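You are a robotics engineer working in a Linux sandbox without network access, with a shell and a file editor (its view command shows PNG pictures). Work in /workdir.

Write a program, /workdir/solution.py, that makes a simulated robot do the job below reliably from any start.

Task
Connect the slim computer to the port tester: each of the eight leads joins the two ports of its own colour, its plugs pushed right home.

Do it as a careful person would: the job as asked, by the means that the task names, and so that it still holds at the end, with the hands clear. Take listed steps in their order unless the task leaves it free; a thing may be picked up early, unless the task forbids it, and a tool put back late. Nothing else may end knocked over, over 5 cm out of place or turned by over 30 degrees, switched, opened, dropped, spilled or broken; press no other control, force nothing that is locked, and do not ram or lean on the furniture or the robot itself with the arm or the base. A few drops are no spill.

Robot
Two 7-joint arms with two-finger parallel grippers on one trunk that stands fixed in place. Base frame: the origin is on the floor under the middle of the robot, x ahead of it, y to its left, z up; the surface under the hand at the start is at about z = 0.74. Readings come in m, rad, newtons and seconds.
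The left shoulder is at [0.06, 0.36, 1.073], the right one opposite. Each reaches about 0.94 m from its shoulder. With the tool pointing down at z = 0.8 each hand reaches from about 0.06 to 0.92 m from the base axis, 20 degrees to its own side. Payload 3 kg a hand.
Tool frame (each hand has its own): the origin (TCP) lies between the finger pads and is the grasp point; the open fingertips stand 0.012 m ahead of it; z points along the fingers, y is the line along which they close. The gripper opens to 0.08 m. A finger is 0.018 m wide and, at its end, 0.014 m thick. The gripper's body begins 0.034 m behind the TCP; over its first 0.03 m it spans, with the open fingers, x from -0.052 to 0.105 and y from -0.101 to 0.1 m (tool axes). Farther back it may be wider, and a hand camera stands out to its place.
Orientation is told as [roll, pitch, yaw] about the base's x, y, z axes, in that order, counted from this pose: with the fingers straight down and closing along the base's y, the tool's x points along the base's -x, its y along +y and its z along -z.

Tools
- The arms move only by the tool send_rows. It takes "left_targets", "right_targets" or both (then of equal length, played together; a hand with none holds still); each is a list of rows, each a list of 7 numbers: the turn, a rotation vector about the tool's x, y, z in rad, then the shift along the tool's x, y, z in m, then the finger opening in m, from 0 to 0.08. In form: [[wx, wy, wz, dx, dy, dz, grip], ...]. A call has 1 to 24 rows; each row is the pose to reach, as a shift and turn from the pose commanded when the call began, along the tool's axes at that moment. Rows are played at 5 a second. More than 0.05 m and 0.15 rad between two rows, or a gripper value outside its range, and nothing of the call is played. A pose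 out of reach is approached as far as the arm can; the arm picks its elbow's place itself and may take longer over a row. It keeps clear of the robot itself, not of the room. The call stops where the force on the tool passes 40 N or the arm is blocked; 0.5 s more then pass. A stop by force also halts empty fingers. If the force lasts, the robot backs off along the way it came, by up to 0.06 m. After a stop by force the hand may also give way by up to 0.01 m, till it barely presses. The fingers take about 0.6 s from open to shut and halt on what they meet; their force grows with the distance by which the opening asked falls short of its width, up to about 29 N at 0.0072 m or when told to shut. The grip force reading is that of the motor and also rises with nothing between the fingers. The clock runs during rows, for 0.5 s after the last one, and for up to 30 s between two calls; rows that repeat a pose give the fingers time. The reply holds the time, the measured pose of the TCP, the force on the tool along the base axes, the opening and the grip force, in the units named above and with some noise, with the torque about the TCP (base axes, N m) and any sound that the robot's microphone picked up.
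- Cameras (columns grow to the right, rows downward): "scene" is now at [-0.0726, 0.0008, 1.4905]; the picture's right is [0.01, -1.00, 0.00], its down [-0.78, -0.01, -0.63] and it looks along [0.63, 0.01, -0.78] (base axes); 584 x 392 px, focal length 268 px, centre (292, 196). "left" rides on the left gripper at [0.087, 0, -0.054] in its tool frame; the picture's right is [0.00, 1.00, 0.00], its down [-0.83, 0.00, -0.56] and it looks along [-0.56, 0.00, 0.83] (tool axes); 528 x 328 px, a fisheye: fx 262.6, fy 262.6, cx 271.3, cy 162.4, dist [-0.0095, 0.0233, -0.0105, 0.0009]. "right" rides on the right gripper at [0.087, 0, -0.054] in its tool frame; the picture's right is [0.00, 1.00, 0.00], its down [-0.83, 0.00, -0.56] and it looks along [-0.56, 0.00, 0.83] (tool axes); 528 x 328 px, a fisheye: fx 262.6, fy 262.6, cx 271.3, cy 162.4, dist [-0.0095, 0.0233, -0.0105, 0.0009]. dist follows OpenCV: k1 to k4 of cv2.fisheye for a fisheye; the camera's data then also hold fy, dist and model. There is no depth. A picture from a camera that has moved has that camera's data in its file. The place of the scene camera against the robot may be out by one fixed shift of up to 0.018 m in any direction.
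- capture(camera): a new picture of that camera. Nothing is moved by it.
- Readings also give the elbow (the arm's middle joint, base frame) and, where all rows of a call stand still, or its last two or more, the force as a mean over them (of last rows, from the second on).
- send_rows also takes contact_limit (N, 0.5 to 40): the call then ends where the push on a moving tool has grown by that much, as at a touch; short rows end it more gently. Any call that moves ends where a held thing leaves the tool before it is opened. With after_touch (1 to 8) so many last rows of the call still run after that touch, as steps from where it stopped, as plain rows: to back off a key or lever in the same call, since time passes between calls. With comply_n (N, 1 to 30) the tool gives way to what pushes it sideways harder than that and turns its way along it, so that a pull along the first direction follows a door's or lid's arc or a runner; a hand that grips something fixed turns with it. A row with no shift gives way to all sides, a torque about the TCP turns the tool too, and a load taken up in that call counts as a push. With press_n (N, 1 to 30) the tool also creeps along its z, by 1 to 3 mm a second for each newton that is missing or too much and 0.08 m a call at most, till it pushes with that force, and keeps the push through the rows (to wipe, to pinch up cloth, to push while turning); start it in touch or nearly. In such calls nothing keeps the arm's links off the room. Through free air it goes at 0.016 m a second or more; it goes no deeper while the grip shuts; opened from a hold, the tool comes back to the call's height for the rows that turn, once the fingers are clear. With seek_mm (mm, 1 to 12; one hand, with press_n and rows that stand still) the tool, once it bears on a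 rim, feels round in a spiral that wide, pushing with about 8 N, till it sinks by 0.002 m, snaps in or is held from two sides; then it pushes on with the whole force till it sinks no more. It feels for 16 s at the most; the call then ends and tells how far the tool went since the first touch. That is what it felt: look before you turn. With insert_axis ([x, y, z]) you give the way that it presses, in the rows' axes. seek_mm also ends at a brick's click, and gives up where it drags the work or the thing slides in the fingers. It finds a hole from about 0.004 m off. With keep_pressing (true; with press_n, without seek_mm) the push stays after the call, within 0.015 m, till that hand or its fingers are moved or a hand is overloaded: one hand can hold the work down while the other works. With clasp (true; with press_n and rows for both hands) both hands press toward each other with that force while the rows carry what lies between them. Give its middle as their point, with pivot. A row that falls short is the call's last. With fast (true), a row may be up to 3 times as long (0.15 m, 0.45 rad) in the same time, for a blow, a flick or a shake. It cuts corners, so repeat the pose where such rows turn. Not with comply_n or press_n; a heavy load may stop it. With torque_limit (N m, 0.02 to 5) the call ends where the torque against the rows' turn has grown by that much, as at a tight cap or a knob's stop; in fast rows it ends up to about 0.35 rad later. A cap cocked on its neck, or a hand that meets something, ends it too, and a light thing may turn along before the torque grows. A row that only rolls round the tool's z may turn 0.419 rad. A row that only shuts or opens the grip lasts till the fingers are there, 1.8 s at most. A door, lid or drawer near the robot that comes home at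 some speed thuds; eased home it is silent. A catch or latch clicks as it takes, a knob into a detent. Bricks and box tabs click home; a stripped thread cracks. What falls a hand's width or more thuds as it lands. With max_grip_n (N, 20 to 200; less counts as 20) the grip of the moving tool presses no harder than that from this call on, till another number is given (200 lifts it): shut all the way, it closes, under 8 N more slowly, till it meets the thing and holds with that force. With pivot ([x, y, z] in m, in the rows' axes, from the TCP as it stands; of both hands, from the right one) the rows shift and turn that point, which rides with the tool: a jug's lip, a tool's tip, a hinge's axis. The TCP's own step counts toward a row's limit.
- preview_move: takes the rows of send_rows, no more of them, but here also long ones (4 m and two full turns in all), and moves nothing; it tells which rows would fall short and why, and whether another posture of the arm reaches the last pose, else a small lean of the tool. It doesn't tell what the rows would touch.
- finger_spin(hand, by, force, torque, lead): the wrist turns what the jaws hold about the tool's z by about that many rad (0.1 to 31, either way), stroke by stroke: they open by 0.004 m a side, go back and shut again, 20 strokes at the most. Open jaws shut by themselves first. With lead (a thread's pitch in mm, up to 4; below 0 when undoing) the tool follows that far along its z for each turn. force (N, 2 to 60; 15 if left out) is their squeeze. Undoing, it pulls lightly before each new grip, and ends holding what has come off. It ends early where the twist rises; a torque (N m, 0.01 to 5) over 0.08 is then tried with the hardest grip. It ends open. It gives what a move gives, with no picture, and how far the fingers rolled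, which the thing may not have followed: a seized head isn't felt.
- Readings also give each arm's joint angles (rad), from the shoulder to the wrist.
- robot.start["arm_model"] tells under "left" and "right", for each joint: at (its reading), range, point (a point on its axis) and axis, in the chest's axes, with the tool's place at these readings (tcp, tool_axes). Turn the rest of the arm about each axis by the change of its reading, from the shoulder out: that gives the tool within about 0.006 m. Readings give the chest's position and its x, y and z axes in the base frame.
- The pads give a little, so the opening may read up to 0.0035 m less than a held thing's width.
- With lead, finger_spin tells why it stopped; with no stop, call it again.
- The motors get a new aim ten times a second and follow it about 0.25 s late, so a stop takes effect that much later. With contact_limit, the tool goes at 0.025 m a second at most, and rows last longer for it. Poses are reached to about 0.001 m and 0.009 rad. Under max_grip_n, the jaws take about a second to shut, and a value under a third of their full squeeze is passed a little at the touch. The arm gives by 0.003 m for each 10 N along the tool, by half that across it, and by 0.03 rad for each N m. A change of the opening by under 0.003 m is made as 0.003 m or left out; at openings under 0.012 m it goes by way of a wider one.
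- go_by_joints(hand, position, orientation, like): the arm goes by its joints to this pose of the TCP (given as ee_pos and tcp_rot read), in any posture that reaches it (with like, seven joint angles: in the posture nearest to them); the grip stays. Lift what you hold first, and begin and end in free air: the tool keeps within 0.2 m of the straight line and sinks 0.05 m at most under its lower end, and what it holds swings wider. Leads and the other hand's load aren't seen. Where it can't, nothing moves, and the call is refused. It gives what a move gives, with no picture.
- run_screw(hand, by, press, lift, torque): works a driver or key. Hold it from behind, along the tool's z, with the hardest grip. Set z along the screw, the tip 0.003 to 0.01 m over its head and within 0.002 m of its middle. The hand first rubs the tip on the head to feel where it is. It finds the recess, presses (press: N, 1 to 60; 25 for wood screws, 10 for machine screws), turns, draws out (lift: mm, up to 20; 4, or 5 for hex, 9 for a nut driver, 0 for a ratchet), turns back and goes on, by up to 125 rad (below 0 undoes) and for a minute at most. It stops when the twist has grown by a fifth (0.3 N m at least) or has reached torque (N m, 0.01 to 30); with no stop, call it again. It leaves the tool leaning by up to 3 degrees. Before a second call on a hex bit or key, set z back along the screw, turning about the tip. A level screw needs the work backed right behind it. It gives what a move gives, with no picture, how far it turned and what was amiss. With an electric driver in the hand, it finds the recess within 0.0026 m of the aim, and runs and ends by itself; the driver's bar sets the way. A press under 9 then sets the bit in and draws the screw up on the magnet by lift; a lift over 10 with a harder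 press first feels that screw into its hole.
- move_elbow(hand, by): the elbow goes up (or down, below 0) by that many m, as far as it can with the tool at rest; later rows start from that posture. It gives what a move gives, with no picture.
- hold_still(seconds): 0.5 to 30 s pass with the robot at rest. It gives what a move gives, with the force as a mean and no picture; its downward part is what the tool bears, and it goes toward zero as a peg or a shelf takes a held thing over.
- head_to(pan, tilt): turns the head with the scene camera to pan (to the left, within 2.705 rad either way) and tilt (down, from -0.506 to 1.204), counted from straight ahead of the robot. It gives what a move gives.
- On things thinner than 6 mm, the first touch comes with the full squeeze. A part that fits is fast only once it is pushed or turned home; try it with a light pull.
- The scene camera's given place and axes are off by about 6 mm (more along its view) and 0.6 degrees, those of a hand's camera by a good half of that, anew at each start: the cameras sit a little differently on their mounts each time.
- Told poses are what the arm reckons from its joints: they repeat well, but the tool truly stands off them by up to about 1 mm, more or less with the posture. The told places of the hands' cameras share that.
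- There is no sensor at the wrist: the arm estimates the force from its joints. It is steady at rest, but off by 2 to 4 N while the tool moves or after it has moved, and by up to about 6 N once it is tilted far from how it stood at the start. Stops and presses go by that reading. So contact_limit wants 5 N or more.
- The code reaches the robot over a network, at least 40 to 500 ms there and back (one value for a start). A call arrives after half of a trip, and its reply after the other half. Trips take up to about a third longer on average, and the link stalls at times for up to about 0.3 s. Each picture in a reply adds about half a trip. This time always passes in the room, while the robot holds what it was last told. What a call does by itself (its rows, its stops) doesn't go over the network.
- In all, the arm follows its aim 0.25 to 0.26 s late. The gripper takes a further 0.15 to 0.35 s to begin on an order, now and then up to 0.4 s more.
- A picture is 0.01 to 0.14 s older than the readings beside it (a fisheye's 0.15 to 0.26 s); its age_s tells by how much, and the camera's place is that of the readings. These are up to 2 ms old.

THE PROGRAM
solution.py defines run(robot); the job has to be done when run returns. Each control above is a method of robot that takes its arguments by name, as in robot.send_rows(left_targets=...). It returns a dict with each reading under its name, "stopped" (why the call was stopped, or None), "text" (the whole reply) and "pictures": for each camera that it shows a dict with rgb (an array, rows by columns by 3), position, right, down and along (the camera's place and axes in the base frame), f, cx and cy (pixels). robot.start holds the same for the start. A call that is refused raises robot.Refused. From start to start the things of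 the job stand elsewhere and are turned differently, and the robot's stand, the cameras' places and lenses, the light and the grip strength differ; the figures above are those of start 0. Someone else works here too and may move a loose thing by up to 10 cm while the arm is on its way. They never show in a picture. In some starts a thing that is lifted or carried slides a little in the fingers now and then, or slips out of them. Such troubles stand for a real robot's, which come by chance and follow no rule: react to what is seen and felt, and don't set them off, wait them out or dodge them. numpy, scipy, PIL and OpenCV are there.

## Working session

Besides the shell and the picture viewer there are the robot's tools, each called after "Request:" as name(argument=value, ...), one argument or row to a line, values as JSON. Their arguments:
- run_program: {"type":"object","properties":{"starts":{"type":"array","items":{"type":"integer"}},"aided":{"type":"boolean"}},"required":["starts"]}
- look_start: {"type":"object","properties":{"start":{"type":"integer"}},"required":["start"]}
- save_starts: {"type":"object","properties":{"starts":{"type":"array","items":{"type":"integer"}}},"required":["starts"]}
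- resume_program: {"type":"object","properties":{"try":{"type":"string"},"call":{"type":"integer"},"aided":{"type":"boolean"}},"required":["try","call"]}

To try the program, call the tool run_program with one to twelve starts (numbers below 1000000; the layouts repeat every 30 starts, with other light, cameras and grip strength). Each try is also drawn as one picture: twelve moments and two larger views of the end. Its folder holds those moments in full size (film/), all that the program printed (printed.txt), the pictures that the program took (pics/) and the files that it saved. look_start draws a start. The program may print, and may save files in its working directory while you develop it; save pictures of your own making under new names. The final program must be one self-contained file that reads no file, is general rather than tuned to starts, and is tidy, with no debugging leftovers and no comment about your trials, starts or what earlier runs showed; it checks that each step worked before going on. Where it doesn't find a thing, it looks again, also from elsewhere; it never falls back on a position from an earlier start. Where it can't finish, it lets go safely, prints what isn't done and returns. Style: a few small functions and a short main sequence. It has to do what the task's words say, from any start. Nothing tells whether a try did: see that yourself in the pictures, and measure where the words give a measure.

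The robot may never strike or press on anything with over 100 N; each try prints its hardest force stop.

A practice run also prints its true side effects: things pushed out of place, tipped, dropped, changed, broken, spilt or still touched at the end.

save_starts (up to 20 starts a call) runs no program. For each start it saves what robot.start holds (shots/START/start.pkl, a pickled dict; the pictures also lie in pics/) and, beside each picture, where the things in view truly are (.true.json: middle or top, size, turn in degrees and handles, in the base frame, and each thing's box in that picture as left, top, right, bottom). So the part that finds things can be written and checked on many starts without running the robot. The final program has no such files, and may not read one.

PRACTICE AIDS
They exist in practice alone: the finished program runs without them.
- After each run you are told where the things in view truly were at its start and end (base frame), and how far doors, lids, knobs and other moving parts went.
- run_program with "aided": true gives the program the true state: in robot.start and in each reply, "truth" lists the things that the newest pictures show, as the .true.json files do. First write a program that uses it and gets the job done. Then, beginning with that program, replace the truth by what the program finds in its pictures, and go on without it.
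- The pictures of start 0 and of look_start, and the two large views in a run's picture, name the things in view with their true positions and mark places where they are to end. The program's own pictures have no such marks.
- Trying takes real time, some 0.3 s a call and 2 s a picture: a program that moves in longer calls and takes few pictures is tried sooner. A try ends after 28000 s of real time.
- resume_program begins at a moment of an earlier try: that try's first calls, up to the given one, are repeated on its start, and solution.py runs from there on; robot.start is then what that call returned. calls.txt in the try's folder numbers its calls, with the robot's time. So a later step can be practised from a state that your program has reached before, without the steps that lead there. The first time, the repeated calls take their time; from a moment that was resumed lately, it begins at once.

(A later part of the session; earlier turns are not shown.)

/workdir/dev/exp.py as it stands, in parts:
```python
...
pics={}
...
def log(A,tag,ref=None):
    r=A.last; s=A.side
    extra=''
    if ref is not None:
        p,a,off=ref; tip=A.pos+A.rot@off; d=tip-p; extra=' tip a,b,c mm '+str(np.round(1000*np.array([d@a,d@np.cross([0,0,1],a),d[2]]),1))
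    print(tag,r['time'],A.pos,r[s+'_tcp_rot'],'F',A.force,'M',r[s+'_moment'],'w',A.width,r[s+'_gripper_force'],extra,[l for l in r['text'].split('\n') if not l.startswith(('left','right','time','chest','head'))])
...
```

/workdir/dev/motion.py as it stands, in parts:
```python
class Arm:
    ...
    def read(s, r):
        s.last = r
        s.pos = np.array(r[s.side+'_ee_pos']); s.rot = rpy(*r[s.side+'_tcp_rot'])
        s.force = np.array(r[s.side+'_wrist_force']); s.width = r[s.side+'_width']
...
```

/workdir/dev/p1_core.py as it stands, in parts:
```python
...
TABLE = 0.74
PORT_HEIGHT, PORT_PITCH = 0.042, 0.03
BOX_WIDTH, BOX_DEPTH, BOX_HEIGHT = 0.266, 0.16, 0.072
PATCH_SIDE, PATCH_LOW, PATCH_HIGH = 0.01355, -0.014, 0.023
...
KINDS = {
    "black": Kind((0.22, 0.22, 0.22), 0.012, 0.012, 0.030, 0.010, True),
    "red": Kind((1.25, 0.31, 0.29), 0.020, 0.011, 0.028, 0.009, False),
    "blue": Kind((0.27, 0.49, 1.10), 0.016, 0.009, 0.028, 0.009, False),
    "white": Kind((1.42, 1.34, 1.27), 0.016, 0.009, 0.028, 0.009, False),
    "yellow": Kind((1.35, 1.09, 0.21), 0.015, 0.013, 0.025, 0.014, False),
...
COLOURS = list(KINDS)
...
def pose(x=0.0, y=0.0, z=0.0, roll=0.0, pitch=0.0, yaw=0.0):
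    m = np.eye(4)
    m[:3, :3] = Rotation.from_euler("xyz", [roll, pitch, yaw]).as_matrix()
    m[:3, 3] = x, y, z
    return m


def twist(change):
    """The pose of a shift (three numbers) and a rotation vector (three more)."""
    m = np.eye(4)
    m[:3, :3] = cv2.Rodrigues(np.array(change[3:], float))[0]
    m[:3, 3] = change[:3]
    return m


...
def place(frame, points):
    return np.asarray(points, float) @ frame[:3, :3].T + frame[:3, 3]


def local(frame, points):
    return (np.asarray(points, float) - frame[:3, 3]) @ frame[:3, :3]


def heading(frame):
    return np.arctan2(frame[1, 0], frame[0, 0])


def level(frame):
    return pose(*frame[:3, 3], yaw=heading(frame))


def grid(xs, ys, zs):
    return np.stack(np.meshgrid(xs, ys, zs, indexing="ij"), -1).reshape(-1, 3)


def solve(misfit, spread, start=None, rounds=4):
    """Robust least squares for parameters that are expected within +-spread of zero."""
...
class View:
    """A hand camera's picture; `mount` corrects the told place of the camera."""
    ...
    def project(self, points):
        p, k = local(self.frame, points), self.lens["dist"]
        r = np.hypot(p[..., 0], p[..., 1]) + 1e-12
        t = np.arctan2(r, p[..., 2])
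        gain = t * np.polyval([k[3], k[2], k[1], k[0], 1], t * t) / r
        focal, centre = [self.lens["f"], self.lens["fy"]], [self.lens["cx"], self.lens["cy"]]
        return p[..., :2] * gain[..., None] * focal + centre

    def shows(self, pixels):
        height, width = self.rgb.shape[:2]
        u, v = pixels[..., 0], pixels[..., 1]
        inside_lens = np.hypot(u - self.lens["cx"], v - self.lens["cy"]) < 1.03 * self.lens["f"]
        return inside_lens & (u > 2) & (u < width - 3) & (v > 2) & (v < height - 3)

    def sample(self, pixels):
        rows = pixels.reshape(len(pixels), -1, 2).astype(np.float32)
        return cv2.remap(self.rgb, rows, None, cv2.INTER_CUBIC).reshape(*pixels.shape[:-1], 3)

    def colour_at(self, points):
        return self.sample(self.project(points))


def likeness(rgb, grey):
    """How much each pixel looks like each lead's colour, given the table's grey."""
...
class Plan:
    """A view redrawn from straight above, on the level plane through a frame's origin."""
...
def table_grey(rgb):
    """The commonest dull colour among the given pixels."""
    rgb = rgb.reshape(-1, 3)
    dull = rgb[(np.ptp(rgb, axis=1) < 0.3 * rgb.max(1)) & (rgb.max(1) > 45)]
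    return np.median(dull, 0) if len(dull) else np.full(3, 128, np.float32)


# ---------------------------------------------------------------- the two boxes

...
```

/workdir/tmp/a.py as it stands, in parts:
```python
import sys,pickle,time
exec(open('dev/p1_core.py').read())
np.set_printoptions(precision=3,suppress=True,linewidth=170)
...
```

```bash
cd /workdir; cat dev/base.py dev/motion.py dev/exp.py dev/v0.py dev/sheet.py; cat solution.py | tail -40
```

```text
import numpy as np, cv2, pickle
from scipy.spatial.transform import Rotation as Rot
DOWN = np.diag([-1.0, 1.0, -1.0])
def rpy(r,p,y): return Rot.from_euler('xyz',[r,p,y]).as_matrix() @ DOWN
def rays(pic, uv):
    uv=np.atleast_2d(np.asarray(uv,float))
    x=(uv[:,0]-pic['cx'])/pic['f']; y=(uv[:,1]-pic['cy'])/pic.get('fy',pic['f'])
    if pic.get('model')=='fisheye':
        k=pic['dist']; rd=np.hypot(x,y)+1e-12; t=rd.copy()
        for _ in range(8):
            t=rd/(1+k[0]*t**2+k[1]*t**4+k[2]*t**6+k[3]*t**8)
        d=np.stack([x/rd*np.sin(t),y/rd*np.sin(t),np.cos(t)],1)
    else:
        d=np.stack([x,y,np.ones_like(x)],1); d/=np.linalg.norm(d,axis=1)[:,None]
    return d@np.array([pic['right'],pic['down'],pic['along']])
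def project(pic,P):
    P=np.asarray(P,float)
    c=(P-np.array(pic['position']))@np.array([pic['right'],pic['down'],pic['along']]).T
    if pic.get('model')=='fisheye':
        k=pic['dist']; r=np.hypot(c[...,0],c[...,1])+1e-12; t=np.arctan2(r,c[...,2])
        s=t*(1+k[0]*t**2+k[1]*t**4+k[2]*t**6+k[3]*t**8)/r
    else: s=1/c[...,2]
    return np.stack([pic['cx']+pic['f']*s*c[...,0],pic['cy']+pic.get('fy',pic['f'])*s*c[...,1]],-1)
def on_z(pic,uv,z):
    d=rays(pic,uv); o=np.array(pic['position'])
    return o+d*((z-o[2])/d[:,2])[:,None]
def plane_view(pic,origin,ex,ey,w,h,res):
    u,v=np.meshgrid(np.arange(w),np.arange(h))
    P=np.array(origin)+u[...,None]*res*np.array(ex)+v[...,None]*res*np.array(ey)
    uv=project(pic,P).astype(np.float32)
    return cv2.remap(pic['rgb'],uv[...,0],uv[...,1],cv2.INTER_CUBIC)
class Arm:
    def __init__(s, robot, side):
        s.robot, s.side = robot, side
        s.read(robot.start); s.sync(); s.grip = 0.08
    def read(s, r):
        s.last = r
        s.pos = np.array(r[s.side+'_ee_pos']); s.rot = rpy(*r[s.side+'_tcp_rot'])
        s.force = np.array(r[s.side+'_wrist_force']); s.width = r[s.side+'_width']
    def sync(s): s.cp, s.cr = s.pos.copy(), s.rot.copy()
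    def rows(s, path):
        return [[*Rot.from_matrix(s.cr.T@R).as_rotvec(), *(s.cr.T@(p-s.cp)), g] for p,R,g in path]
    def line(s, p, R, g, step=0.045, turn=0.14):
        w = Rot.from_matrix(s.cr.T@R).as_rotvec()
        n = int(max(1, np.ceil(np.linalg.norm(p-s.cp)/step), np.ceil(np.linalg.norm(w)/turn)))
        return [(s.cp+(p-s.cp)*k/n, s.cr@Rot.from_rotvec(w*k/n).as_matrix(), g) for k in range(1,n+1)]
    def go(s, p=None, R=None, g=None, step=0.045, hold=0, **kw):
        p = s.cp if p is None else np.array(p,float); R = s.cr if R is None else R
        s.grip = s.grip if g is None else g
        path = s.line(p,R,s.grip,step); path += [path[-1]]*hold
        while path:
            part, path = path[:24], path[24:]
            r = s.robot.send_rows(**{s.side+'_targets': [[float(v) for v in row] for row in s.rows(part)]}, **kw)
            s.read(r)
            if r['stopped']:
                print('STOP', r['stopped']); s.sync(); return r
            s.cp, s.cr = part[-1][0], part[-1][1]
        return r
    def look(s):
        return s.robot.capture(camera=s.side)['pictures'][s.side]
np.set_printoptions(precision=4,suppress=True,linewidth=170)
BOX={'left':(0.6147,0.1835,0.782,-0.0543),'right':(0.6086,-0.1228,0.782,-0.1082)}
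ORDER={'left':'black red blue white yellow green pink orange'.split(),'right':'blue black yellow red pink white orange green'.split()}
DIM={'blue':(.016,.009,.028,.009),'white':(.016,.009,.028,.009),'red':(.02,.011,.028,.009),'yellow':(.015,.013,.025,.014),'black':(.012,.012,.030,.010),'green':(.01,.01,.026,.014)}
pics={}
def snap(A,k):
    r=A.robot.capture(camera=A.side); p=r['pictures'][A.side]; t=r.get('truth'); r=A.last; p['tcp']=r[A.side+'_ee_pos']; p['rot']=r[A.side+'_tcp_rot']; p['w']=r[A.side+'_width']; p['truth']=t; pics[k]=p
    pickle.dump(pics,open('pics.pkl','wb'))
def port(side,col):
    q=BOX[side]; b=0.105-0.03*ORDER[side].index(col); y=q[3]
    return np.array([q[0]-b*np.sin(y),q[1]+b*np.cos(y),q[2]]),np.array([np.cos(y),np.sin(y),0]),y
def log(A,tag,ref=None):
    r=A.last; s=A.side
    extra=''
    if ref is not None:
        p,a,off=ref; tip=A.pos+A.rot@off; d=tip-p; extra=' tip a,b,c mm '+str(np.round(1000*np.array([d@a,d@np.cross([0,0,1],a),d[2]]),1))
    print(tag,r['time'],A.pos,r[s+'_tcp_rot'],'F',A.force,'M',r[s+'_moment'],'w',A.width,r[s+'_gripper_force'],extra,[l for l in r['text'].split('\n') if not l.startswith(('left','right','time','chest','head'))])
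def pick(A,col,c,yaw,back=0.0,tag=''):
    w,h,lb,lt=DIM[col]; Ltot=0.008+lb+lt; a=np.radians(yaw+90); ax=np.array([np.cos(a),np.sin(a),0]); a=(a+np.pi)%(2*np.pi)-np.pi
    s=-Ltot/2+0.008+0.009-back
    g=np.array([c[0],c[1],0.753])+s*ax
    A.go(g+[0,0,0.10],rpy(0,0,a),g=w+0.01); A.go(g+[0,0,0.02],hold=2); snap(A,tag+'pre')
    A.go(g,step=0.005,hold=2); log(A,'down'); snap(A,tag+'down')
    A.go(g=0.0,hold=3); log(A,'shut'); snap(A,tag+'shut')
    off=np.array([-(Ltot/2-s),0,A.pos[2]-0.74-h/2])
    A.go(g+[0,0,0.06],step=0.02,hold=2); log(A,'up')
    return off
def front(A,col,off,gap,up=0.0):
    p,a,y=port(A.side,col); R=rpy(0,0,y)
    return p-a*gap-R@off+[0,0,up],R
import numpy as np, cv2, pickle
from scipy.spatial.transform import Rotation as Rot
from scipy.ndimage import gaussian_filter1d
DOWN = np.diag([-1.0, 1.0, -1.0])
def rpy(r,p,y): return Rot.from_euler('xyz',[r,p,y]).as_matrix() @ DOWN
def rv(w): return cv2.Rodrigues(np.asarray(w,float))[0]
class View:
    def __init__(s,pic,mount=None):
        s.pic=pic; s.rgb=pic['rgb'].astype(np.float32)
        A=np.array([pic['right'],pic['down'],pic['along']]).T
        u,_,vt=np.linalg.svd(A); s.R0=u@vt; s.t0=np.array(pic['position'],float)
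        s.set(np.zeros(6) if mount is None else mount)
    def set(s,m):
        s.R=s.R0@rv(m[:3]); s.t=s.t0+s.R0@m[3:6]; return s
    def project(s,P):
        p=s.pic; c=(np.asarray(P,float)-s.t)@s.R
        if p.get('model')=='fisheye':
            k=p['dist']; r=np.hypot(c[...,0],c[...,1])+1e-12; t=np.arctan2(r,c[...,2]); q=t*t
            g=t*(1+q*(k[0]+q*(k[1]+q*(k[2]+q*k[3]))))/r
        else: g=1/c[...,2]
        return np.stack([p['cx']+p['f']*g*c[...,0],p['cy']+p.get('fy',p['f'])*g*c[...,1]],-1)
    def rays(s,uv):
        p=s.pic; uv=np.atleast_2d(np.asarray(uv,float))
        x=(uv[:,0]-p['cx'])/p['f']; y=(uv[:,1]-p['cy'])/p.get('fy',p['f'])
        if p.get('model')=='fisheye':
            k=p['dist']; rd=np.hypot(x,y)+1e-12; t=rd.copy()
            for _ in range(8): t=rd/(1+k[0]*t**2+k[1]*t**4+k[2]*t**6+k[3]*t**8)
            d=np.stack([x/rd*np.sin(t),y/rd*np.sin(t),np.cos(t)],1)
        else:
            d=np.stack([x,y,np.ones_like(x)],1); d/=np.linalg.norm(d,axis=1)[:,None]
        return d@s.R.T
    def at(s,uv):
        uv=np.asarray(uv,np.float32); sh=uv.shape[:-1]
        m=uv.reshape(-1,sh[-1] if len(sh)>1 else 1,2)
        return cv2.remap(s.rgb,m,None,cv2.INTER_CUBIC).reshape(*sh,3)
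    def plane(s,origin,ex,ey,w,h,res):
        u,v=np.meshgrid(np.arange(w),np.arange(h))
        return s.at(s.project(np.array(origin)+u[...,None]*res*np.array(ex)+v[...,None]*res*np.array(ey)))
def box_frame(q): return rv([0,0,q[3]]), np.array(q[:3])
def panel_points(lo=-0.014,hi=0.023,hw=0.0135):
    P=[];N=[];I=[]
    for i in range(8):
        b=0.105-0.03*i
        for c in np.linspace(lo+.003,hi-.003,8):
            for sg in(1,-1): P.append([0,b+sg*hw,c]);N.append([0,sg,0]);I.append(i)
        for o in np.linspace(-.01,.01,6):
            P.append([0,b+o,hi]);N.append([0,0,1]);I.append(i)
            P.append([0,b+o,lo]);N.append([0,0,-1]);I.append(i)
    return np.array(P),np.array(N,float),np.array(I)
def measure(v,q,reach):
    R,t=box_frame(q); P,N,I=panel_points()
    W=P@R.T+t; Nw=N@R.T; Tw=np.cross(N,[1,0,0])@R.T
    uv=v.project(W); tg=v.project(W+1e-4*Tw)-uv; n=np.stack([tg[:,1],-tg[:,0]],1); n/=np.linalg.norm(n,axis=1)[:,None]
    sc=((v.project(W+1e-4*Nw)-uv)*n).sum(1)/1e-4; n*=np.sign(sc)[:,None]; sc=abs(sc)
    g=np.array([[0,0.105-.03*i+o,c] for i in range(8) for o in(-.009,0,.009) for c in(-.009,.009,.013,.018)])
    ins=np.median(v.at(v.project(g@R.T+t)).reshape(8,-1,3),1)[I]
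    g=np.array([[0,b,.0255] for b in np.linspace(-.12,.12,40)]); bg=np.median(v.at(v.project(g@R.T+t)),0)
    d=bg-ins; dn=np.linalg.norm(d,axis=1)
    s=np.arange(-reach-2,reach+2.01,0.25)
    prof=v.at(uv[:,None]+s[None,:,None]*n[:,None])
    m=((prof-ins[:,None])*d[:,None]).sum(2)/dn[:,None]**2
    gr=gaussian_filter1d(m,2.0,axis=1,order=1)*4
    gr2=np.where(abs(s)<=reach,gr,-1); k=gr2.argmax(1); r=np.arange(len(k))
    a,b,c=gr[r,k-1],gr[r,k],gr[r,k+1]
    off=s[k]+0.25*0.5*(a-c)/np.minimum(a-2*b+c,-1e-6)
    inside=np.linalg.norm(prof[r,k-8]-ins,axis=1)/dn
    ok=(b>0.15)&(b>=a)&(b>=c)&(inside<0.45)&(dn>15)&(sc>900)&(uv[:,0]>5)&(uv[:,0]<522)&(uv[:,1]>5)&(uv[:,1]<322)
    return ok,uv+off[:,None]*n,n
def gauss_newton(f,x,scale,iters=6):
    x=np.array(x,float)
    for _ in range(iters):
        r=f(x); J=np.stack([(f(x+np.eye(len(x))[i]*1e-6)-r)/1e-6 for i in range(len(x))],1)
        w=1/(1+(r/scale)**2) if np.isscalar(scale) else 1/(1+(r/scale)**2)
        x-=np.linalg.solve(J.T@(J*w[:,None]),J.T@(r*w))
    return x,r,np.linalg.inv(J.T@(J*w[:,None]))
import sys,pickle,cv2,numpy as np
P=pickle.load(open(f'runs/{sys.argv[1]}/pics.pkl','rb'))
f=float(sys.argv[2]); n=int(sys.argv[3]); keys=sys.argv[4:] or list(P)
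ims=[]
for k in keys:
    im=P[k]['rgb']
    im=im[::-1,::-1] if P[k].get('model') else im[40:368,28:556]
    im=cv2.resize(im,None,fx=f,fy=f,interpolation=cv2.INTER_CUBIC); cv2.putText(im,k,(30,25),0,0.7,(255,255,0),2); ims.append(im)
while len(ims)%n: ims.append(ims[0]*0)
cv2.imwrite('tmp/a.png',np.vstack([np.hstack(ims[i:i+n]) for i in range(0,len(ims),n)])[...,::-1])
            s.cp, s.cr = part[-1][0], part[-1][1]
        return r
    def look(s):
        return s.robot.capture(camera=s.side)['pictures'][s.side]
np.set_printoptions(precision=4,suppress=True,linewidth=170)
BOX={'left':(0.6147,0.1835,0.782,-0.0543),'right':(0.6086,-0.1228,0.782,-0.1082)}
ORDER={'left':'black red blue white yellow green pink orange'.split(),'right':'blue black yellow red pink white orange green'.split()}
DIM={'blue':(.016,.009,.028,.009),'white':(.016,.009,.028,.009),'red':(.02,.011,.028,.009),'yellow':(.015,.013,.025,.014),'black':(.012,.012,.030,.010),'green':(.01,.01,.026,.014)}
pics={}
def snap(A,k):
    r=A.robot.capture(camera=A.side); p=r['pictures'][A.side]; t=r.get('truth'); r=A.last; p['tcp']=r[A.side+'_ee_pos']; p['rot']=r[A.side+'_tcp_rot']; p['w']=r[A.side+'_width']; p['truth']=t; pics[k]=p
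    pickle.dump(pics,open('pics.pkl','wb'))
def port(side,col):
    q=BOX[side]; b=0.105-0.03*ORDER[side].index(col); y=q[3]
    return np.array([q[0]-b*np.sin(y),q[1]+b*np.cos(y),q[2]]),np.array([np.cos(y),np.sin(y),0]),y
def log(A,tag,ref=None):
    r=A.last; s=A.side
    extra=''
    if ref is not None:
        p,a,off=ref; tip=A.pos+A.rot@off; d=tip-p; extra=' tip a,b,c mm '+str(np.round(1000*np.array([d@a,d@np.cross([0,0,1],a),d[2]]),1))
    print(tag,r['time'],A.pos,r[s+'_tcp_rot'],'F',A.force,'M',r[s+'_moment'],'w',A.width,r[s+'_gripper_force'],extra,[l for l in r['text'].split('\n') if not l.startswith(('left','right','time','chest','head'))])
def pick(A,col,c,yaw,back=0.0,tag=''):
    w,h,lb,lt=DIM[col]; Ltot=0.008+lb+lt; a=np.radians(yaw+90); ax=np.array([np.cos(a),np.sin(a),0]); a=(a+np.pi)%(2*np.pi)-np.pi
    s=-Ltot/2+0.008+0.009-back
    g=np.array([c[0],c[1],0.753])+s*ax
    A.go(g+[0,0,0.10],rpy(0,0,a),g=w+0.01); A.go(g+[0,0,0.02],hold=2); snap(A,tag+'pre')
    A.go(g,step=0.005,hold=2); log(A,'down'); snap(A,tag+'down')
    A.go(g=0.0,hold=3); log(A,'shut'); snap(A,tag+'shut')
    off=np.array([-(Ltot/2-s),0,A.pos[2]-0.74-h/2])
    A.go(g+[0,0,0.06],step=0.02,hold=2); log(A,'up')
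    return off
def front(A,col,off,gap,up=0.0):
    p,a,y=port(A.side,col); R=rpy(0,0,y)
    return p-a*gap-R@off+[0,0,up],R
def run(robot):
    L=Arm(robot,'left'); R=Arm(robot,'right')
    L.go([0.42,0.2,1.0],rpy(0,0,0),hold=2); R.go([0.42,-0.2,1.0],rpy(0,0,0),hold=2)
    snap(L,'L'); snap(R,'R')
    L.go([0.50,0.3,0.94],rpy(0,0,0),hold=2); R.go([0.50,-0.3,0.94],rpy(0,0,0),hold=2)
    snap(L,'L2'); snap(R,'R2')
```

View /workdir/start0/pics/000_scene.png

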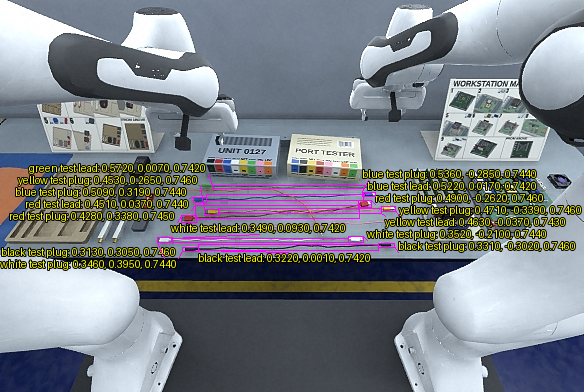

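```bash
cd /workdir; python3 dev/sheet.py 008_start31 1.5 2; ls shots; ls shots/1 shots/1/pics; cat shots/1/pics/000_scene.true.json | head -60
```

```text
0
1
10
11
2
3
4
5
6
7
8
9
shots/1:
pics
start.pkl

shots/1/pics:
000_left.json
000_left.png
000_left.true.json
000_right.json
000_right.png
000_right.true.json
000_scene.json
000_scene.png
000_scene.true.json
{"time_s": 0.0, "things": [{"name": "black test lead", "centre": [0.495, 0.061, 0.743], "corners": [[0.481, 0.342, 0.746], [0.504, -0.219, 0.746], [0.504, -0.219, 0.746], [0.481, 0.342, 0.746]], "top_z": 0.746, "box": [225, 226, 360, 233]}, {"name": "black test plug", "centre": [0.48, 0.364, 0.746], "size": [0.012, 0.012, 0.048], "yaw": 1.0, "tilt": 90, "foot_top_z": [0.739, 0.753]}, {"name": "black test plug", "centre": [0.505, -0.24, 0.746], "size": [0.012, 0.012, 0.048], "yaw": -176.0, "tilt": 90, "foot_top_z": [0.739, 0.753]}, {"name": "red test lead", "centre": [0.559, 0.169, 0.742], "corners": [[0.548, 0.451, 0.745], [0.571, -0.113, 0.745], [0.571, -0.113, 0.745], [0.548, 0.451, 0.745]], "top_z": 0.745, "box": [206, 213, 333, 219]}, {"name": "red test plug", "centre": [0.548, 0.471, 0.745], "size": [0.02, 0.011, 0.045], "yaw": 2.0, "tilt": 90, "foot_top_z": [0.74, 0.751], "box": [196, 211, 206, 216]}, {"name": "red test plug", "centre": [0.572, -0.133, 0.745], "size": [0.02, 0.011, 0.045], "yaw": -178.0, "tilt": 90, "foot_top_z": [0.74, 0.751], "box": [333, 216, 344, 220]}, {"name": "blue test lead", "centre": [0.672, 0.026, 0.742], "corners": [[0.667, 0.308, 0.744], [0.677, -0.256, 0.744], [0.677, -0.256, 0.744], [0.667, 0.308, 0.744]], "top_z": 0.744, "box": [244, 196, 357, 202]}, {"name": "blue test plug", "centre": [0.667, 0.328, 0.744], "size": [0.016, 0.009, 0.045], "yaw": 1.0, "tilt": 90, "foot_top_z":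 [0.74, 0.749]}, {"name": "blue test plug", "centre": [0.677, -0.276, 0.744], "size": [0.016, 0.009, 0.045], "yaw": -179.0, "tilt": 90, "foot_top_z": [0.74, 0.749], "box": [363, 200, 374, 204]}, {"name": "white test lead", "centre": [0.515, 0.132, 0.745], "corners": [[0.499, 0.412, 0.744], [0.585, -0.133, 0.753], [0.585, -0.133, 0.753], [0.499, 0.412, 0.744]], "top_z": 0.753, "box": [211, 214, 338, 229]}, {"name": "white test plug", "centre": [0.498, 0.432, 0.744], "size": [0.016, 0.009, 0.045], "yaw": 1.0, "tilt": 90, "foot_top_z": [0.74, 0.749], "box": [200, 221, 211, 225]}, {"name": "white test plug", "centre": [0.594, -0.151, 0.751], "size": [0.016, 0.009, 0.045], "yaw": -151.0, "tilt": 85, "foot_top_z": [0.741, 0.761]}, {"name": "yellow test lead", "centre": [0.604, -0.022, 0.742], "corners": [[0.602, 0.26, 0.746], [0.605, -0.304, 0.746], [0.605, -0.304, 0.746], [0.602, 0.26, 0.746]], "top_z": 0.746, "box": [251, 207, 377, 215]}, {"name": "yellow test plug", "centre": [0.602, 0.282, 0.746], "size": [0.015, 0.013, 0.047], "yaw": 0.0, "tilt": 90, "foot_top_z": [0.74, 0.753], "box": [240, 205, 251, 209]}, {"name": "yellow test plug", "centre": [0.605, -0.325, 0.746], "size": [0.015, 0.013, 0.047], "yaw": -180.0, "tilt": 90, "foot_top_z": [0.74, 0.753], "box": [377, 212, 388, 217]}, {"name": "green test lead", "centre": [0.737, 0.115, 0.742], "corners": [[0.706, -0.165, 0.745], [0.706, -0.165, 0.745], [0.772, 0.394, 0.745], [0.772, 0.394, 0.745]], "top_z": 0.745, "box": [233, 181, 343, 197]}]}
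```

View /workdir/tmp/a.png

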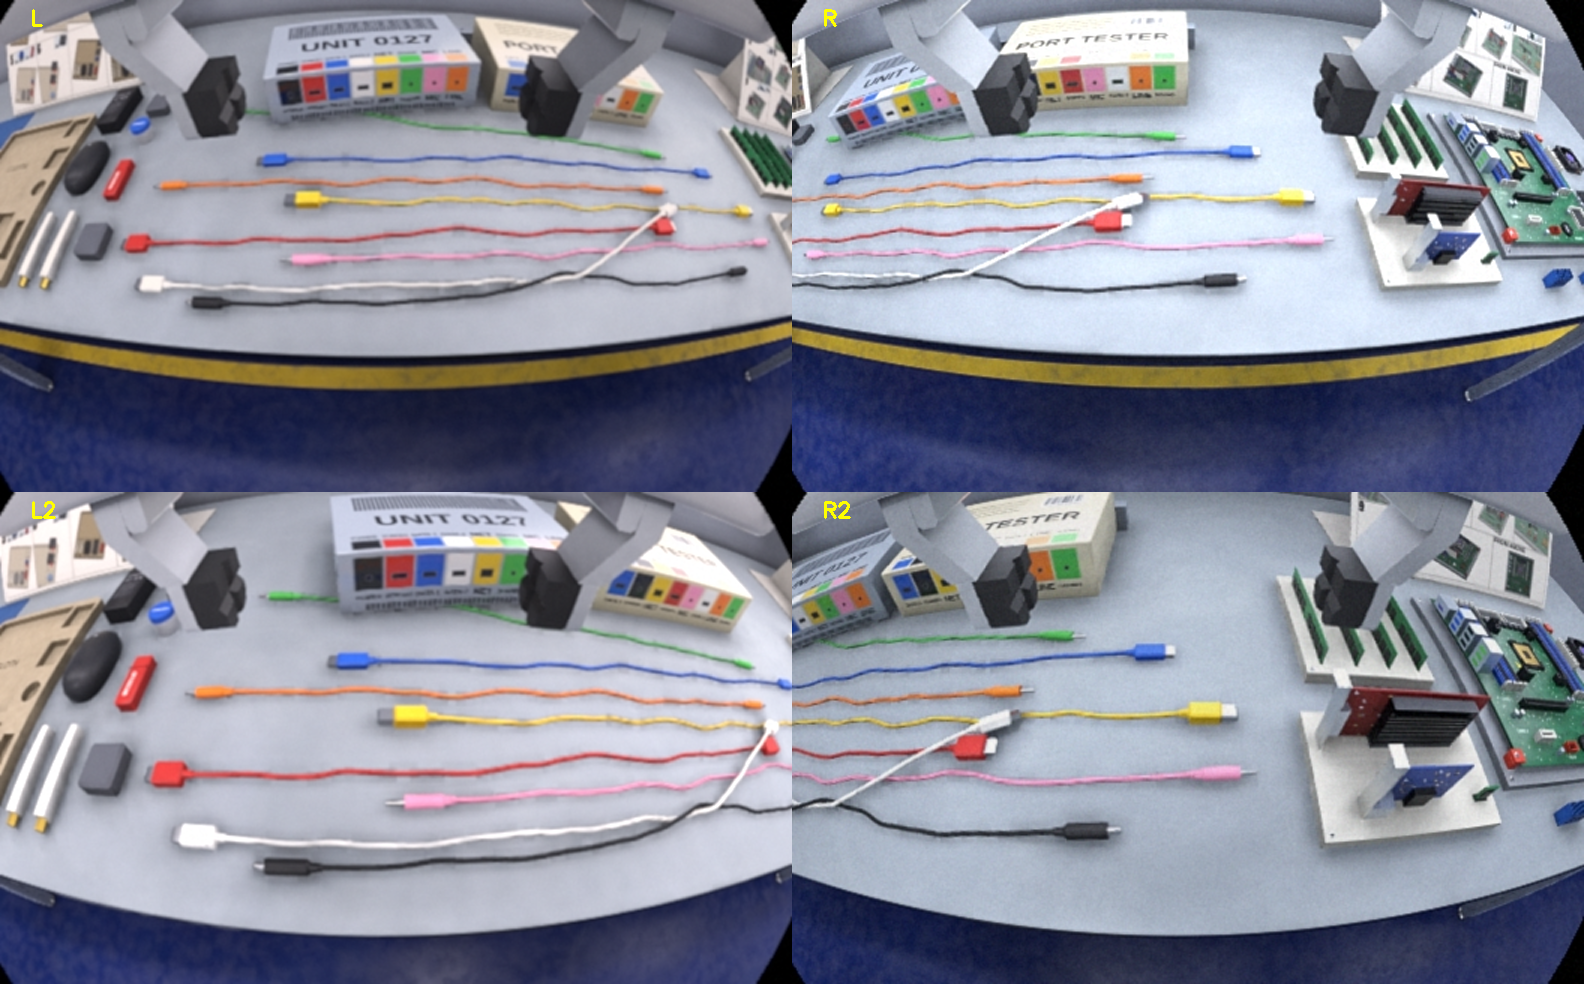

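```bash
cd /workdir; python3 - <<'E'
s=open('dev/p1_core.py').read()
s=s[:s.index('# ---------------------------------------------------------------- the two boxes')]
open('dev/p1_core.py','w').write(s)
E
cat > dev/p2_box.py <<'E'
# ---------------------------------------------------------------- the two boxes

SLOTS = np.array([(0, (3.5 - slot) * PORT_PITCH, 0) for slot in range(8)])
TOP = BOX_HEIGHT - PORT_HEIGHT
ON_PATCH = grid([0], [-0.009, 0.009], [-0.009, 0.008, 0.018])
OFF_PATCH = np.array([(0, 0, -0.02), (0, 0, 0.027), (0.027, 0, TOP)])


def spot_box(view, near):
    """The frame of the row of eight coloured patches near a frame, and how many it matched."""
    grey = table_grey(view.rgb[20:200])
    like = np.delete(likeness(view.rgb, grey), COLOURS.index("white"), -1)
    like = cv2.GaussianBlur(like, (0, 0), 1.5)
    marks = SLOTS[:, None] + np.vstack([ON_PATCH, [(0.009, 0, TOP)], OFF_PATCH])
    weights = np.r_[np.full(7, 1 / 7), np.full(3, -1 / 5)].astype(np.float32)
    for reach, turn, count in ((0.18, 0.36, 41), (0.016, 0.09, 11), (0.004, 0.02, 7)):
        shifts = grid(*[np.linspace(-reach, reach, count)] * 2, [0])
        best = (-np.inf, near)
        for yaw in np.linspace(-turn, turn, 9):
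            frame = near @ pose(yaw=yaw)
            pixels = view.project(place(frame, shifts[:, None, None] + marks))
            u, v = (np.where(view.shows(pixels), pixels[..., i] + 0.5, 0).astype(int) for i in (0, 1))
            score = np.einsum("nspc,p->nsc", like[v, u], weights).max(1).sum(1)
            if score.max() > best[0]:
                best = (score.max(), frame @ pose(*shifts[score.argmax()]))
        near = best[1]
    return near, best[0]


def patch_edges(view, box, reach):
    """Points on the patches' borders (box frame), with the pixel and the normal seen for each."""
    rim = [((0, side * PATCH_SIDE, z), (0, side, 0)) for side in (1, -1) for z in np.linspace(-0.011, 0.02, 6)]
    rim += [((0, y, z), (0, 0, np.sign(z))) for z in (PATCH_LOW, PATCH_HIGH) for y in np.linspace(-0.01, 0.01, 5)]
    points = (SLOTS[:, None] + [point for point, _ in rim]).reshape(-1, 3)
    outward = np.tile([way for _, way in rim], (8, 1))
    pixels = view.project(place(box, points))
    along = view.project(place(box, points + 1e-3 * np.cross(outward, (1, 0, 0)))) - pixels
    normals = along[:, ::-1] * (1, -1) / np.linalg.norm(along, axis=1, keepdims=True)
    normals *= np.sign(((view.project(place(box, points + 1e-3 * outward)) - pixels) * normals).sum(1))[:, None]
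    inside = np.median(view.colour_at(place(box, SLOTS[:, None] + ON_PATCH)), 1).repeat(len(rim), 0)
    steps = np.arange(-reach - 2, reach + 2.1, 0.25)
    profile = view.sample(pixels[:, None] + steps[:, None] * normals[:, None])
    unlike = np.linalg.norm(profile - inside[:, None], axis=2)
    rise = gaussian_filter1d(unlike, 2.5, order=1)
    leaves_patch = unlike[:, :-16] < 0.45 * unlike[:, 16:]
    peak = (rise[:, 8:-8] * leaves_patch * np.exp(-(steps[8:-8] / reach) ** 2)).argmax(1) + 8
    before, top, after = (rise[np.arange(len(peak)), peak + i] for i in (-1, 0, 1))
    offset = steps[peak] + 0.125 * (before - after) / np.minimum(before - 2 * top + after, -1e-6)
    good = view.shows(pixels) & (top > 1.2) & (top >= np.maximum(before, after)) & (abs(offset) < reach)
    return points[good], (pixels + offset[:, None] * normals)[good], normals[good]


def edge_misfit(view, box, edges):
    points, pixels, normals = edges
    return ((view.project(place(box, points)) - pixels) * normals).sum(1) / 0.25


def fit_box(view, box, reaches=(6, 3, 2)):
    """The box's frame fitted to one view, and how many edge points bear it out."""
    for reach in reaches:
        edges = patch_edges(view, box, reach)
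        change = solve(lambda x: edge_misfit(view, box @ twist(x), edges) * 2 / reach,
                       [3e-3, 3e-3, 1e-3, 2e-3, 2e-3, 0.02])
        box = box @ twist(change)
    return box, int((abs(edge_misfit(view, box, edges)) < 2.5).sum())


def calibrate(pictures, boxes):
    """The camera's mount and the box's frame that agree with all the pictures of it."""
    edges = [patch_edges(View(picture, np.zeros(6)), box, 2) for picture, box in zip(pictures, boxes)]
    views = [View(picture, np.zeros(6)) for picture in pictures]
    guess = pose(*boxes[0][:2, 3], TABLE + PORT_HEIGHT, yaw=heading(boxes[0]))

    def misfit(x):
        for view in views:
            view.frame = view.told @ twist(x[:6])
        return np.concatenate([edge_misfit(v, guess @ twist(x[6:]), e) for v, e in zip(views, edges)]) / 3

    x = solve(misfit, [4e-3] * 3 + [7e-3] * 3 + [0.01, 0.01, 2e-3, 0.01, 0.01, 0.05], rounds=12)
    return x[:6], guess @ twist(x[6:]), np.median(abs(misfit(x))) * 0.75


def port_colours(view, box):
    """Which colour each of the eight ports has."""
    seen = np.median(view.colour_at(place(box, SLOTS[:, None] + ON_PATCH)), 1)
    tints = np.array([kind.tint for kind in KINDS.values()])
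    seen, tints = (np.log(c / c.mean(0) + 0.1) for c in (seen, tints))
    return [COLOURS[i] for i in linear_sum_assignment(((seen[:, None] - tints) ** 2).sum(2))[1]]
E
cat > dev/t_box.py <<'E'
import pickle,time,sys
exec(open('dev/p1_core.py').read()); exec(open('dev/p2_box.py').read())
np.set_printoptions(precision=4,suppress=True,linewidth=170)
out={}
for s in range(30,42):
    P=pickle.load(open(f'runs/008_start{s}/pics.pkl','rb'))
    for k,y in (('L',.16),('L2',.16),('R',-.14),('R2',-.14)):
        t=time.time(); v=View(P[k],np.zeros(6))
        b,sc=spot_box(v,pose(.67,y,TABLE+PORT_HEIGHT))
        b2,n=fit_box(v,b)
        out[s,k]=(b2,n)
        print(s,k,b[:2,3],round(heading(b),3),round(float(sc),1),'|',b2[:3,3],round(heading(b2),3),n,''.join(c[:2] for c in port_colours(v,b2)),round(time.time()-t,1))
pickle.dump(out,open('tmp/boxes.pkl','wb'))
E
python3 dev/t_box.py
```

```text
30 L [0.6179 0.1792] -0.035 5.6 | [0.6126 0.1795 0.7861] -0.034 81 blreblwhyegrpior 0.4
30 L2 [0.6164 0.145 ] -0.055 4.7 | [0.6095 0.15   0.7894] -0.042 84 reblwhyeblpiorgr 0.3
30 R [ 0.6039 -0.1507] -0.102 4.4 | [ 0.6047 -0.1509  0.7805] -0.106 95 blyerepiwhorgrbl 0.3
30 R2 [ 0.6063 -0.1226] -0.107 5.2 | [ 0.6074 -0.1213  0.7807] -0.103 113 blblyerepiwhorgr 0.3
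31 L [0.7634 0.2122] 0.125 4.7 | [0.7572 0.212  0.7854] 0.146 88 blreblwhyegrpior 0.3
31 L2 [0.7603 0.2404] 0.132 4.0 | [0.7534 0.2416 0.7848] 0.144 84 piblorblwhyegrre 0.3
31 R [ 0.7762 -0.0789] 0.017 3.4 | [ 0.7733 -0.0795  0.7838] 0.0 75 blblyerepiwhorgr 0.3
31 R2 [ 0.778 -0.077] 0.005 2.8 | [ 0.7716 -0.0803  0.7854] -0.005 62 blblyewhpireorgr 0.3
32 L [0.6114 0.1111] -0.012 5.8 | [0.6111 0.1109 0.7811] -0.021 103 blreblwhyegrpior 0.3
32 L2 [0.6101 0.1117] -0.017 6.0 | [0.6105 0.1111 0.7811] -0.019 92 blreblwhyegrpior 0.3
32 R [ 0.5994 -0.1839] -0.152 5.5 | [ 0.6012 -0.1835  0.7791] -0.158 106 blblyerepiwhorgr 0.3
32 R2 [ 0.605  -0.1556] -0.162 4.7 | [ 0.6065 -0.1539  0.7805] -0.157 85 grblblyerepiwhor 0.3
33 L [0.778  0.1182] 0.0 4.5 | [0.7742 0.1187 0.7837] 0.004 48 blreblwhyegrpior 0.3
33 L2 [0.7799 0.1149] -0.012 2.9 | [0.774  0.1169 0.7852] 0.007 39 grorblpiblrewhye 0.3
33 R [ 0.7309 -0.178 ] 0.05 4.6 | [ 0.7374 -0.1774  0.7763] 0.049 88 blblyerepiwhorgr 0.3
33 R2 [ 0.7323 -0.1784] 0.035 3.3 | [ 0.7368 -0.1775  0.7776] 0.05 56 blpireblorwhyegr 0.3
34 L [0.6269 0.2172] 0.005 5.4 | [0.619  0.2168 0.788 ] 0.009 83 blreblwhyegrpior 0.3
34 L2 [0.6263 0.2127] 0.005 5.5 | [0.618  0.2164 0.7891] 0.01 84 blreblwhyegrpior 0.3
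34 R [ 0.6    -0.0787] 0.053 5.3 | [ 0.6006 -0.0787  0.7804] 0.05 92 blblyerepiwhorgr 0.3
34 R2 [ 0.5985 -0.0503] 0.045 4.6 | [ 0.5979 -0.0497  0.7815] 0.048 97 grblblyerepiwhor 0.3
35 L [0.625  0.2153] -0.015 5.8 | [0.624  0.2154 0.7824] -0.004 88 blreblwhyegrpior 0.3
35 L2 [0.625  0.2153] 0.0 6.3 | [0.6241 0.2155 0.7824] -0.002 100 blreblwhyegrpior 0.3
35 R [ 0.6218 -0.0751] -0.027 5.3 | [ 0.6206 -0.0749  0.7822] -0.032 102 blblyerepiwhorgr 0.3
35 R2 [ 0.6232 -0.1026] -0.03 4.6 | [ 0.6209 -0.105   0.7833] -0.032 90 blyereblwhorgrpi 0.3
36 L [0.6924 0.1126] 0.137 4.3 | [0.6966 0.1107 0.7784] 0.142 69 reorblwhyegrpibl 0.3
36 L2 [0.6937 0.1128] 0.142 3.5 | [0.6953 0.112  0.7796] 0.146 61 blorblrewhgrpiye 0.3
36 R [ 0.6996 -0.1811] 0.03 4.2 | [ 0.7099 -0.1808  0.776 ] 0.069 46 blblyerepiwhorgr 0.3
36 R2 [0.7005 0.0435] 0.085 3.5 | [0.702  0.0447 0.781 ] 0.112 39 blwhyegrreorblpi 0.3
37 L [0.6777 0.1633] -0.042 5.2 | [0.6689 0.1642 0.7882] -0.03 81 blreblwhyegrpior 0.3
37 L2 [0.6776 0.1593] -0.05 5.5 | [0.6695 0.1631 0.7876] -0.034 80 blreblwhyegrpior 0.3
37 R [ 0.6681 -0.1683] -0.005 4.7 | [ 0.6695 -0.1672  0.7796] -0.004 70 blyerepiwhorgrbl 0.3
37 R2 [ 0.6668 -0.1387] -0.02 4.8 | [ 0.6699 -0.1366  0.7786] -0.01 89 blblyerepiwhorgr 0.3
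38 L [0.7661 0.1971] 0.045 4.2 | [0.7604 0.197  0.7848] 0.051 66 reblwhyeblpiorgr 0.3
38 L2 [0.7648 0.1957] 0.03 4.1 | [0.7594 0.196  0.7846] 0.051 57 reblwhyegrpiblor 0.3
38 R [ 0.7593 -0.1139] 0.07 3.3 | [ 0.7575 -0.1147  0.7821] 0.073 67 blyerepiwhorgrbl 0.3
38 R2 [ 0.7554 -0.0839] 0.067 3.1 | [ 0.7545 -0.0847  0.7824] 0.075 55 blblyewhpireorgr 0.3
39 L [0.733 0.223] 0.017 5.1 | [0.7322 0.2234 0.7817] 0.019 90 blreblwhyegrpior 0.3
39 L2 [0.7343 0.223 ] 0.007 4.3 | [0.7326 0.2234 0.782 ] 0.016 82 reorblwhyepigrbl 0.3
39 R [ 0.7478 -0.1059] -0.01 3.6 | [ 0.7543 -0.1041  0.7773] 0.025 69 blyerepiwhorgrbl 0.3
39 R2 [ 0.7483 -0.0783] -0.01 3.0 | [ 0.7536 -0.0758  0.7785] 0.01 71 blblyepiwhreorgr 0.3
40 L [0.6136 0.0993] 0.09 5.6 | [0.6123 0.0998 0.7826] 0.092 97 blreblwhyegrpior 0.3
40 L2 [0.6122 0.0992] 0.09 5.1 | [0.6113 0.1004 0.7827] 0.093 112 blreblwhyegrpior 0.3
40 R [ 0.5944 -0.1857] -0.175 5.5 | [ 0.5931 -0.1854  0.783 ] -0.184 80 blblyerepiwhorgr 0.3
40 R2 [ 0.5959 -0.1847] -0.185 5.6 | [ 0.5928 -0.1857  0.7851] -0.182 88 blblyerepiwhorgr 0.3
41 L [0.6964 0.1662] 0.158 5.3 | [0.6903 0.1664 0.7849] 0.162 109 blreblwhyegrpior 0.3
41 L2 [0.6952 0.1646] 0.148 3.6 | [0.6909 0.1663 0.7851] 0.162 69 grorblwhblrepiye 0.3
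41 R [ 0.7047 -0.1296] -0.042 4.2 | [ 0.7054 -0.1298  0.781 ] -0.045 81 blblyerepiwhorgr 0.3
41 R2 [0.7048 0.0174] 0.027 3.7 | [0.7055 0.0186 0.7821] 0.025 31 grpiorreyeblblwh 0.3
```

```bash
cd /workdir; cat > dev/t_plan.py <<'E'
import pickle,time,sys
exec(open('dev/p1_core.py').read()); exec(open('dev/p2_box.py').read())
B=pickle.load(open('tmp/boxes.pkl','rb'))
RK={30:'R2',31:'R',32:'R',33:'R',34:'R',35:'R',36:'R',37:'R2',38:'R2',39:'R2',40:'R',41:'R'}
ims=[]
for s in map(int,sys.argv[1:]):
    P=pickle.load(open(f'runs/008_start{s}/pics.pkl','rb'))
    bl,br=B[s,'L'][0],B[s,RK[s]][0]
    x0=(bl[0,3]+br[0,3])/2; y0=(bl[1,3]+br[1,3])/2; st=.00125
    fr=pose(x0,y0,TABLE+.004)
    a=Plan(View(P['L2'],np.zeros(6)),fr,(-.36,.06),(0,.56),st).rgb
    b=Plan(View(P['R2'],np.zeros(6)),fr,(-.36,.06),(-.56,0),st).rgb
    im=np.hstack([b,a]).astype(np.uint8).copy()
    for bx in (bl,br):
        for d,c in ((0,(255,0,0)),(.105,(255,0,255))):
            p=local(fr,place(level(bx),[(0.05,.133,0),(-d,.133,0),(-d,-.133,0),(0.05,-.133,0)]))
            cv2.polylines(im,[np.stack([(p[:,1]+.56)/st,(p[:,0]+.36)/st],1).astype(np.int32)],False,c,1)
    im=im[::-1,::-1].copy(); cv2.putText(im,str(s),(5,25),0,.8,(255,255,0),2); ims.append(im)
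cv2.imwrite('tmp/a.png',np.vstack([np.hstack(ims[i:i+2]) for i in range(0,len(ims),2)])[...,::-1])
E
python3 dev/t_plan.py 30 31 32 33 34 35; cp tmp/a.png tmp/b.png;  python3 dev/t_plan.py 36 37 38 39 40 41
```

```text
(no output)
```

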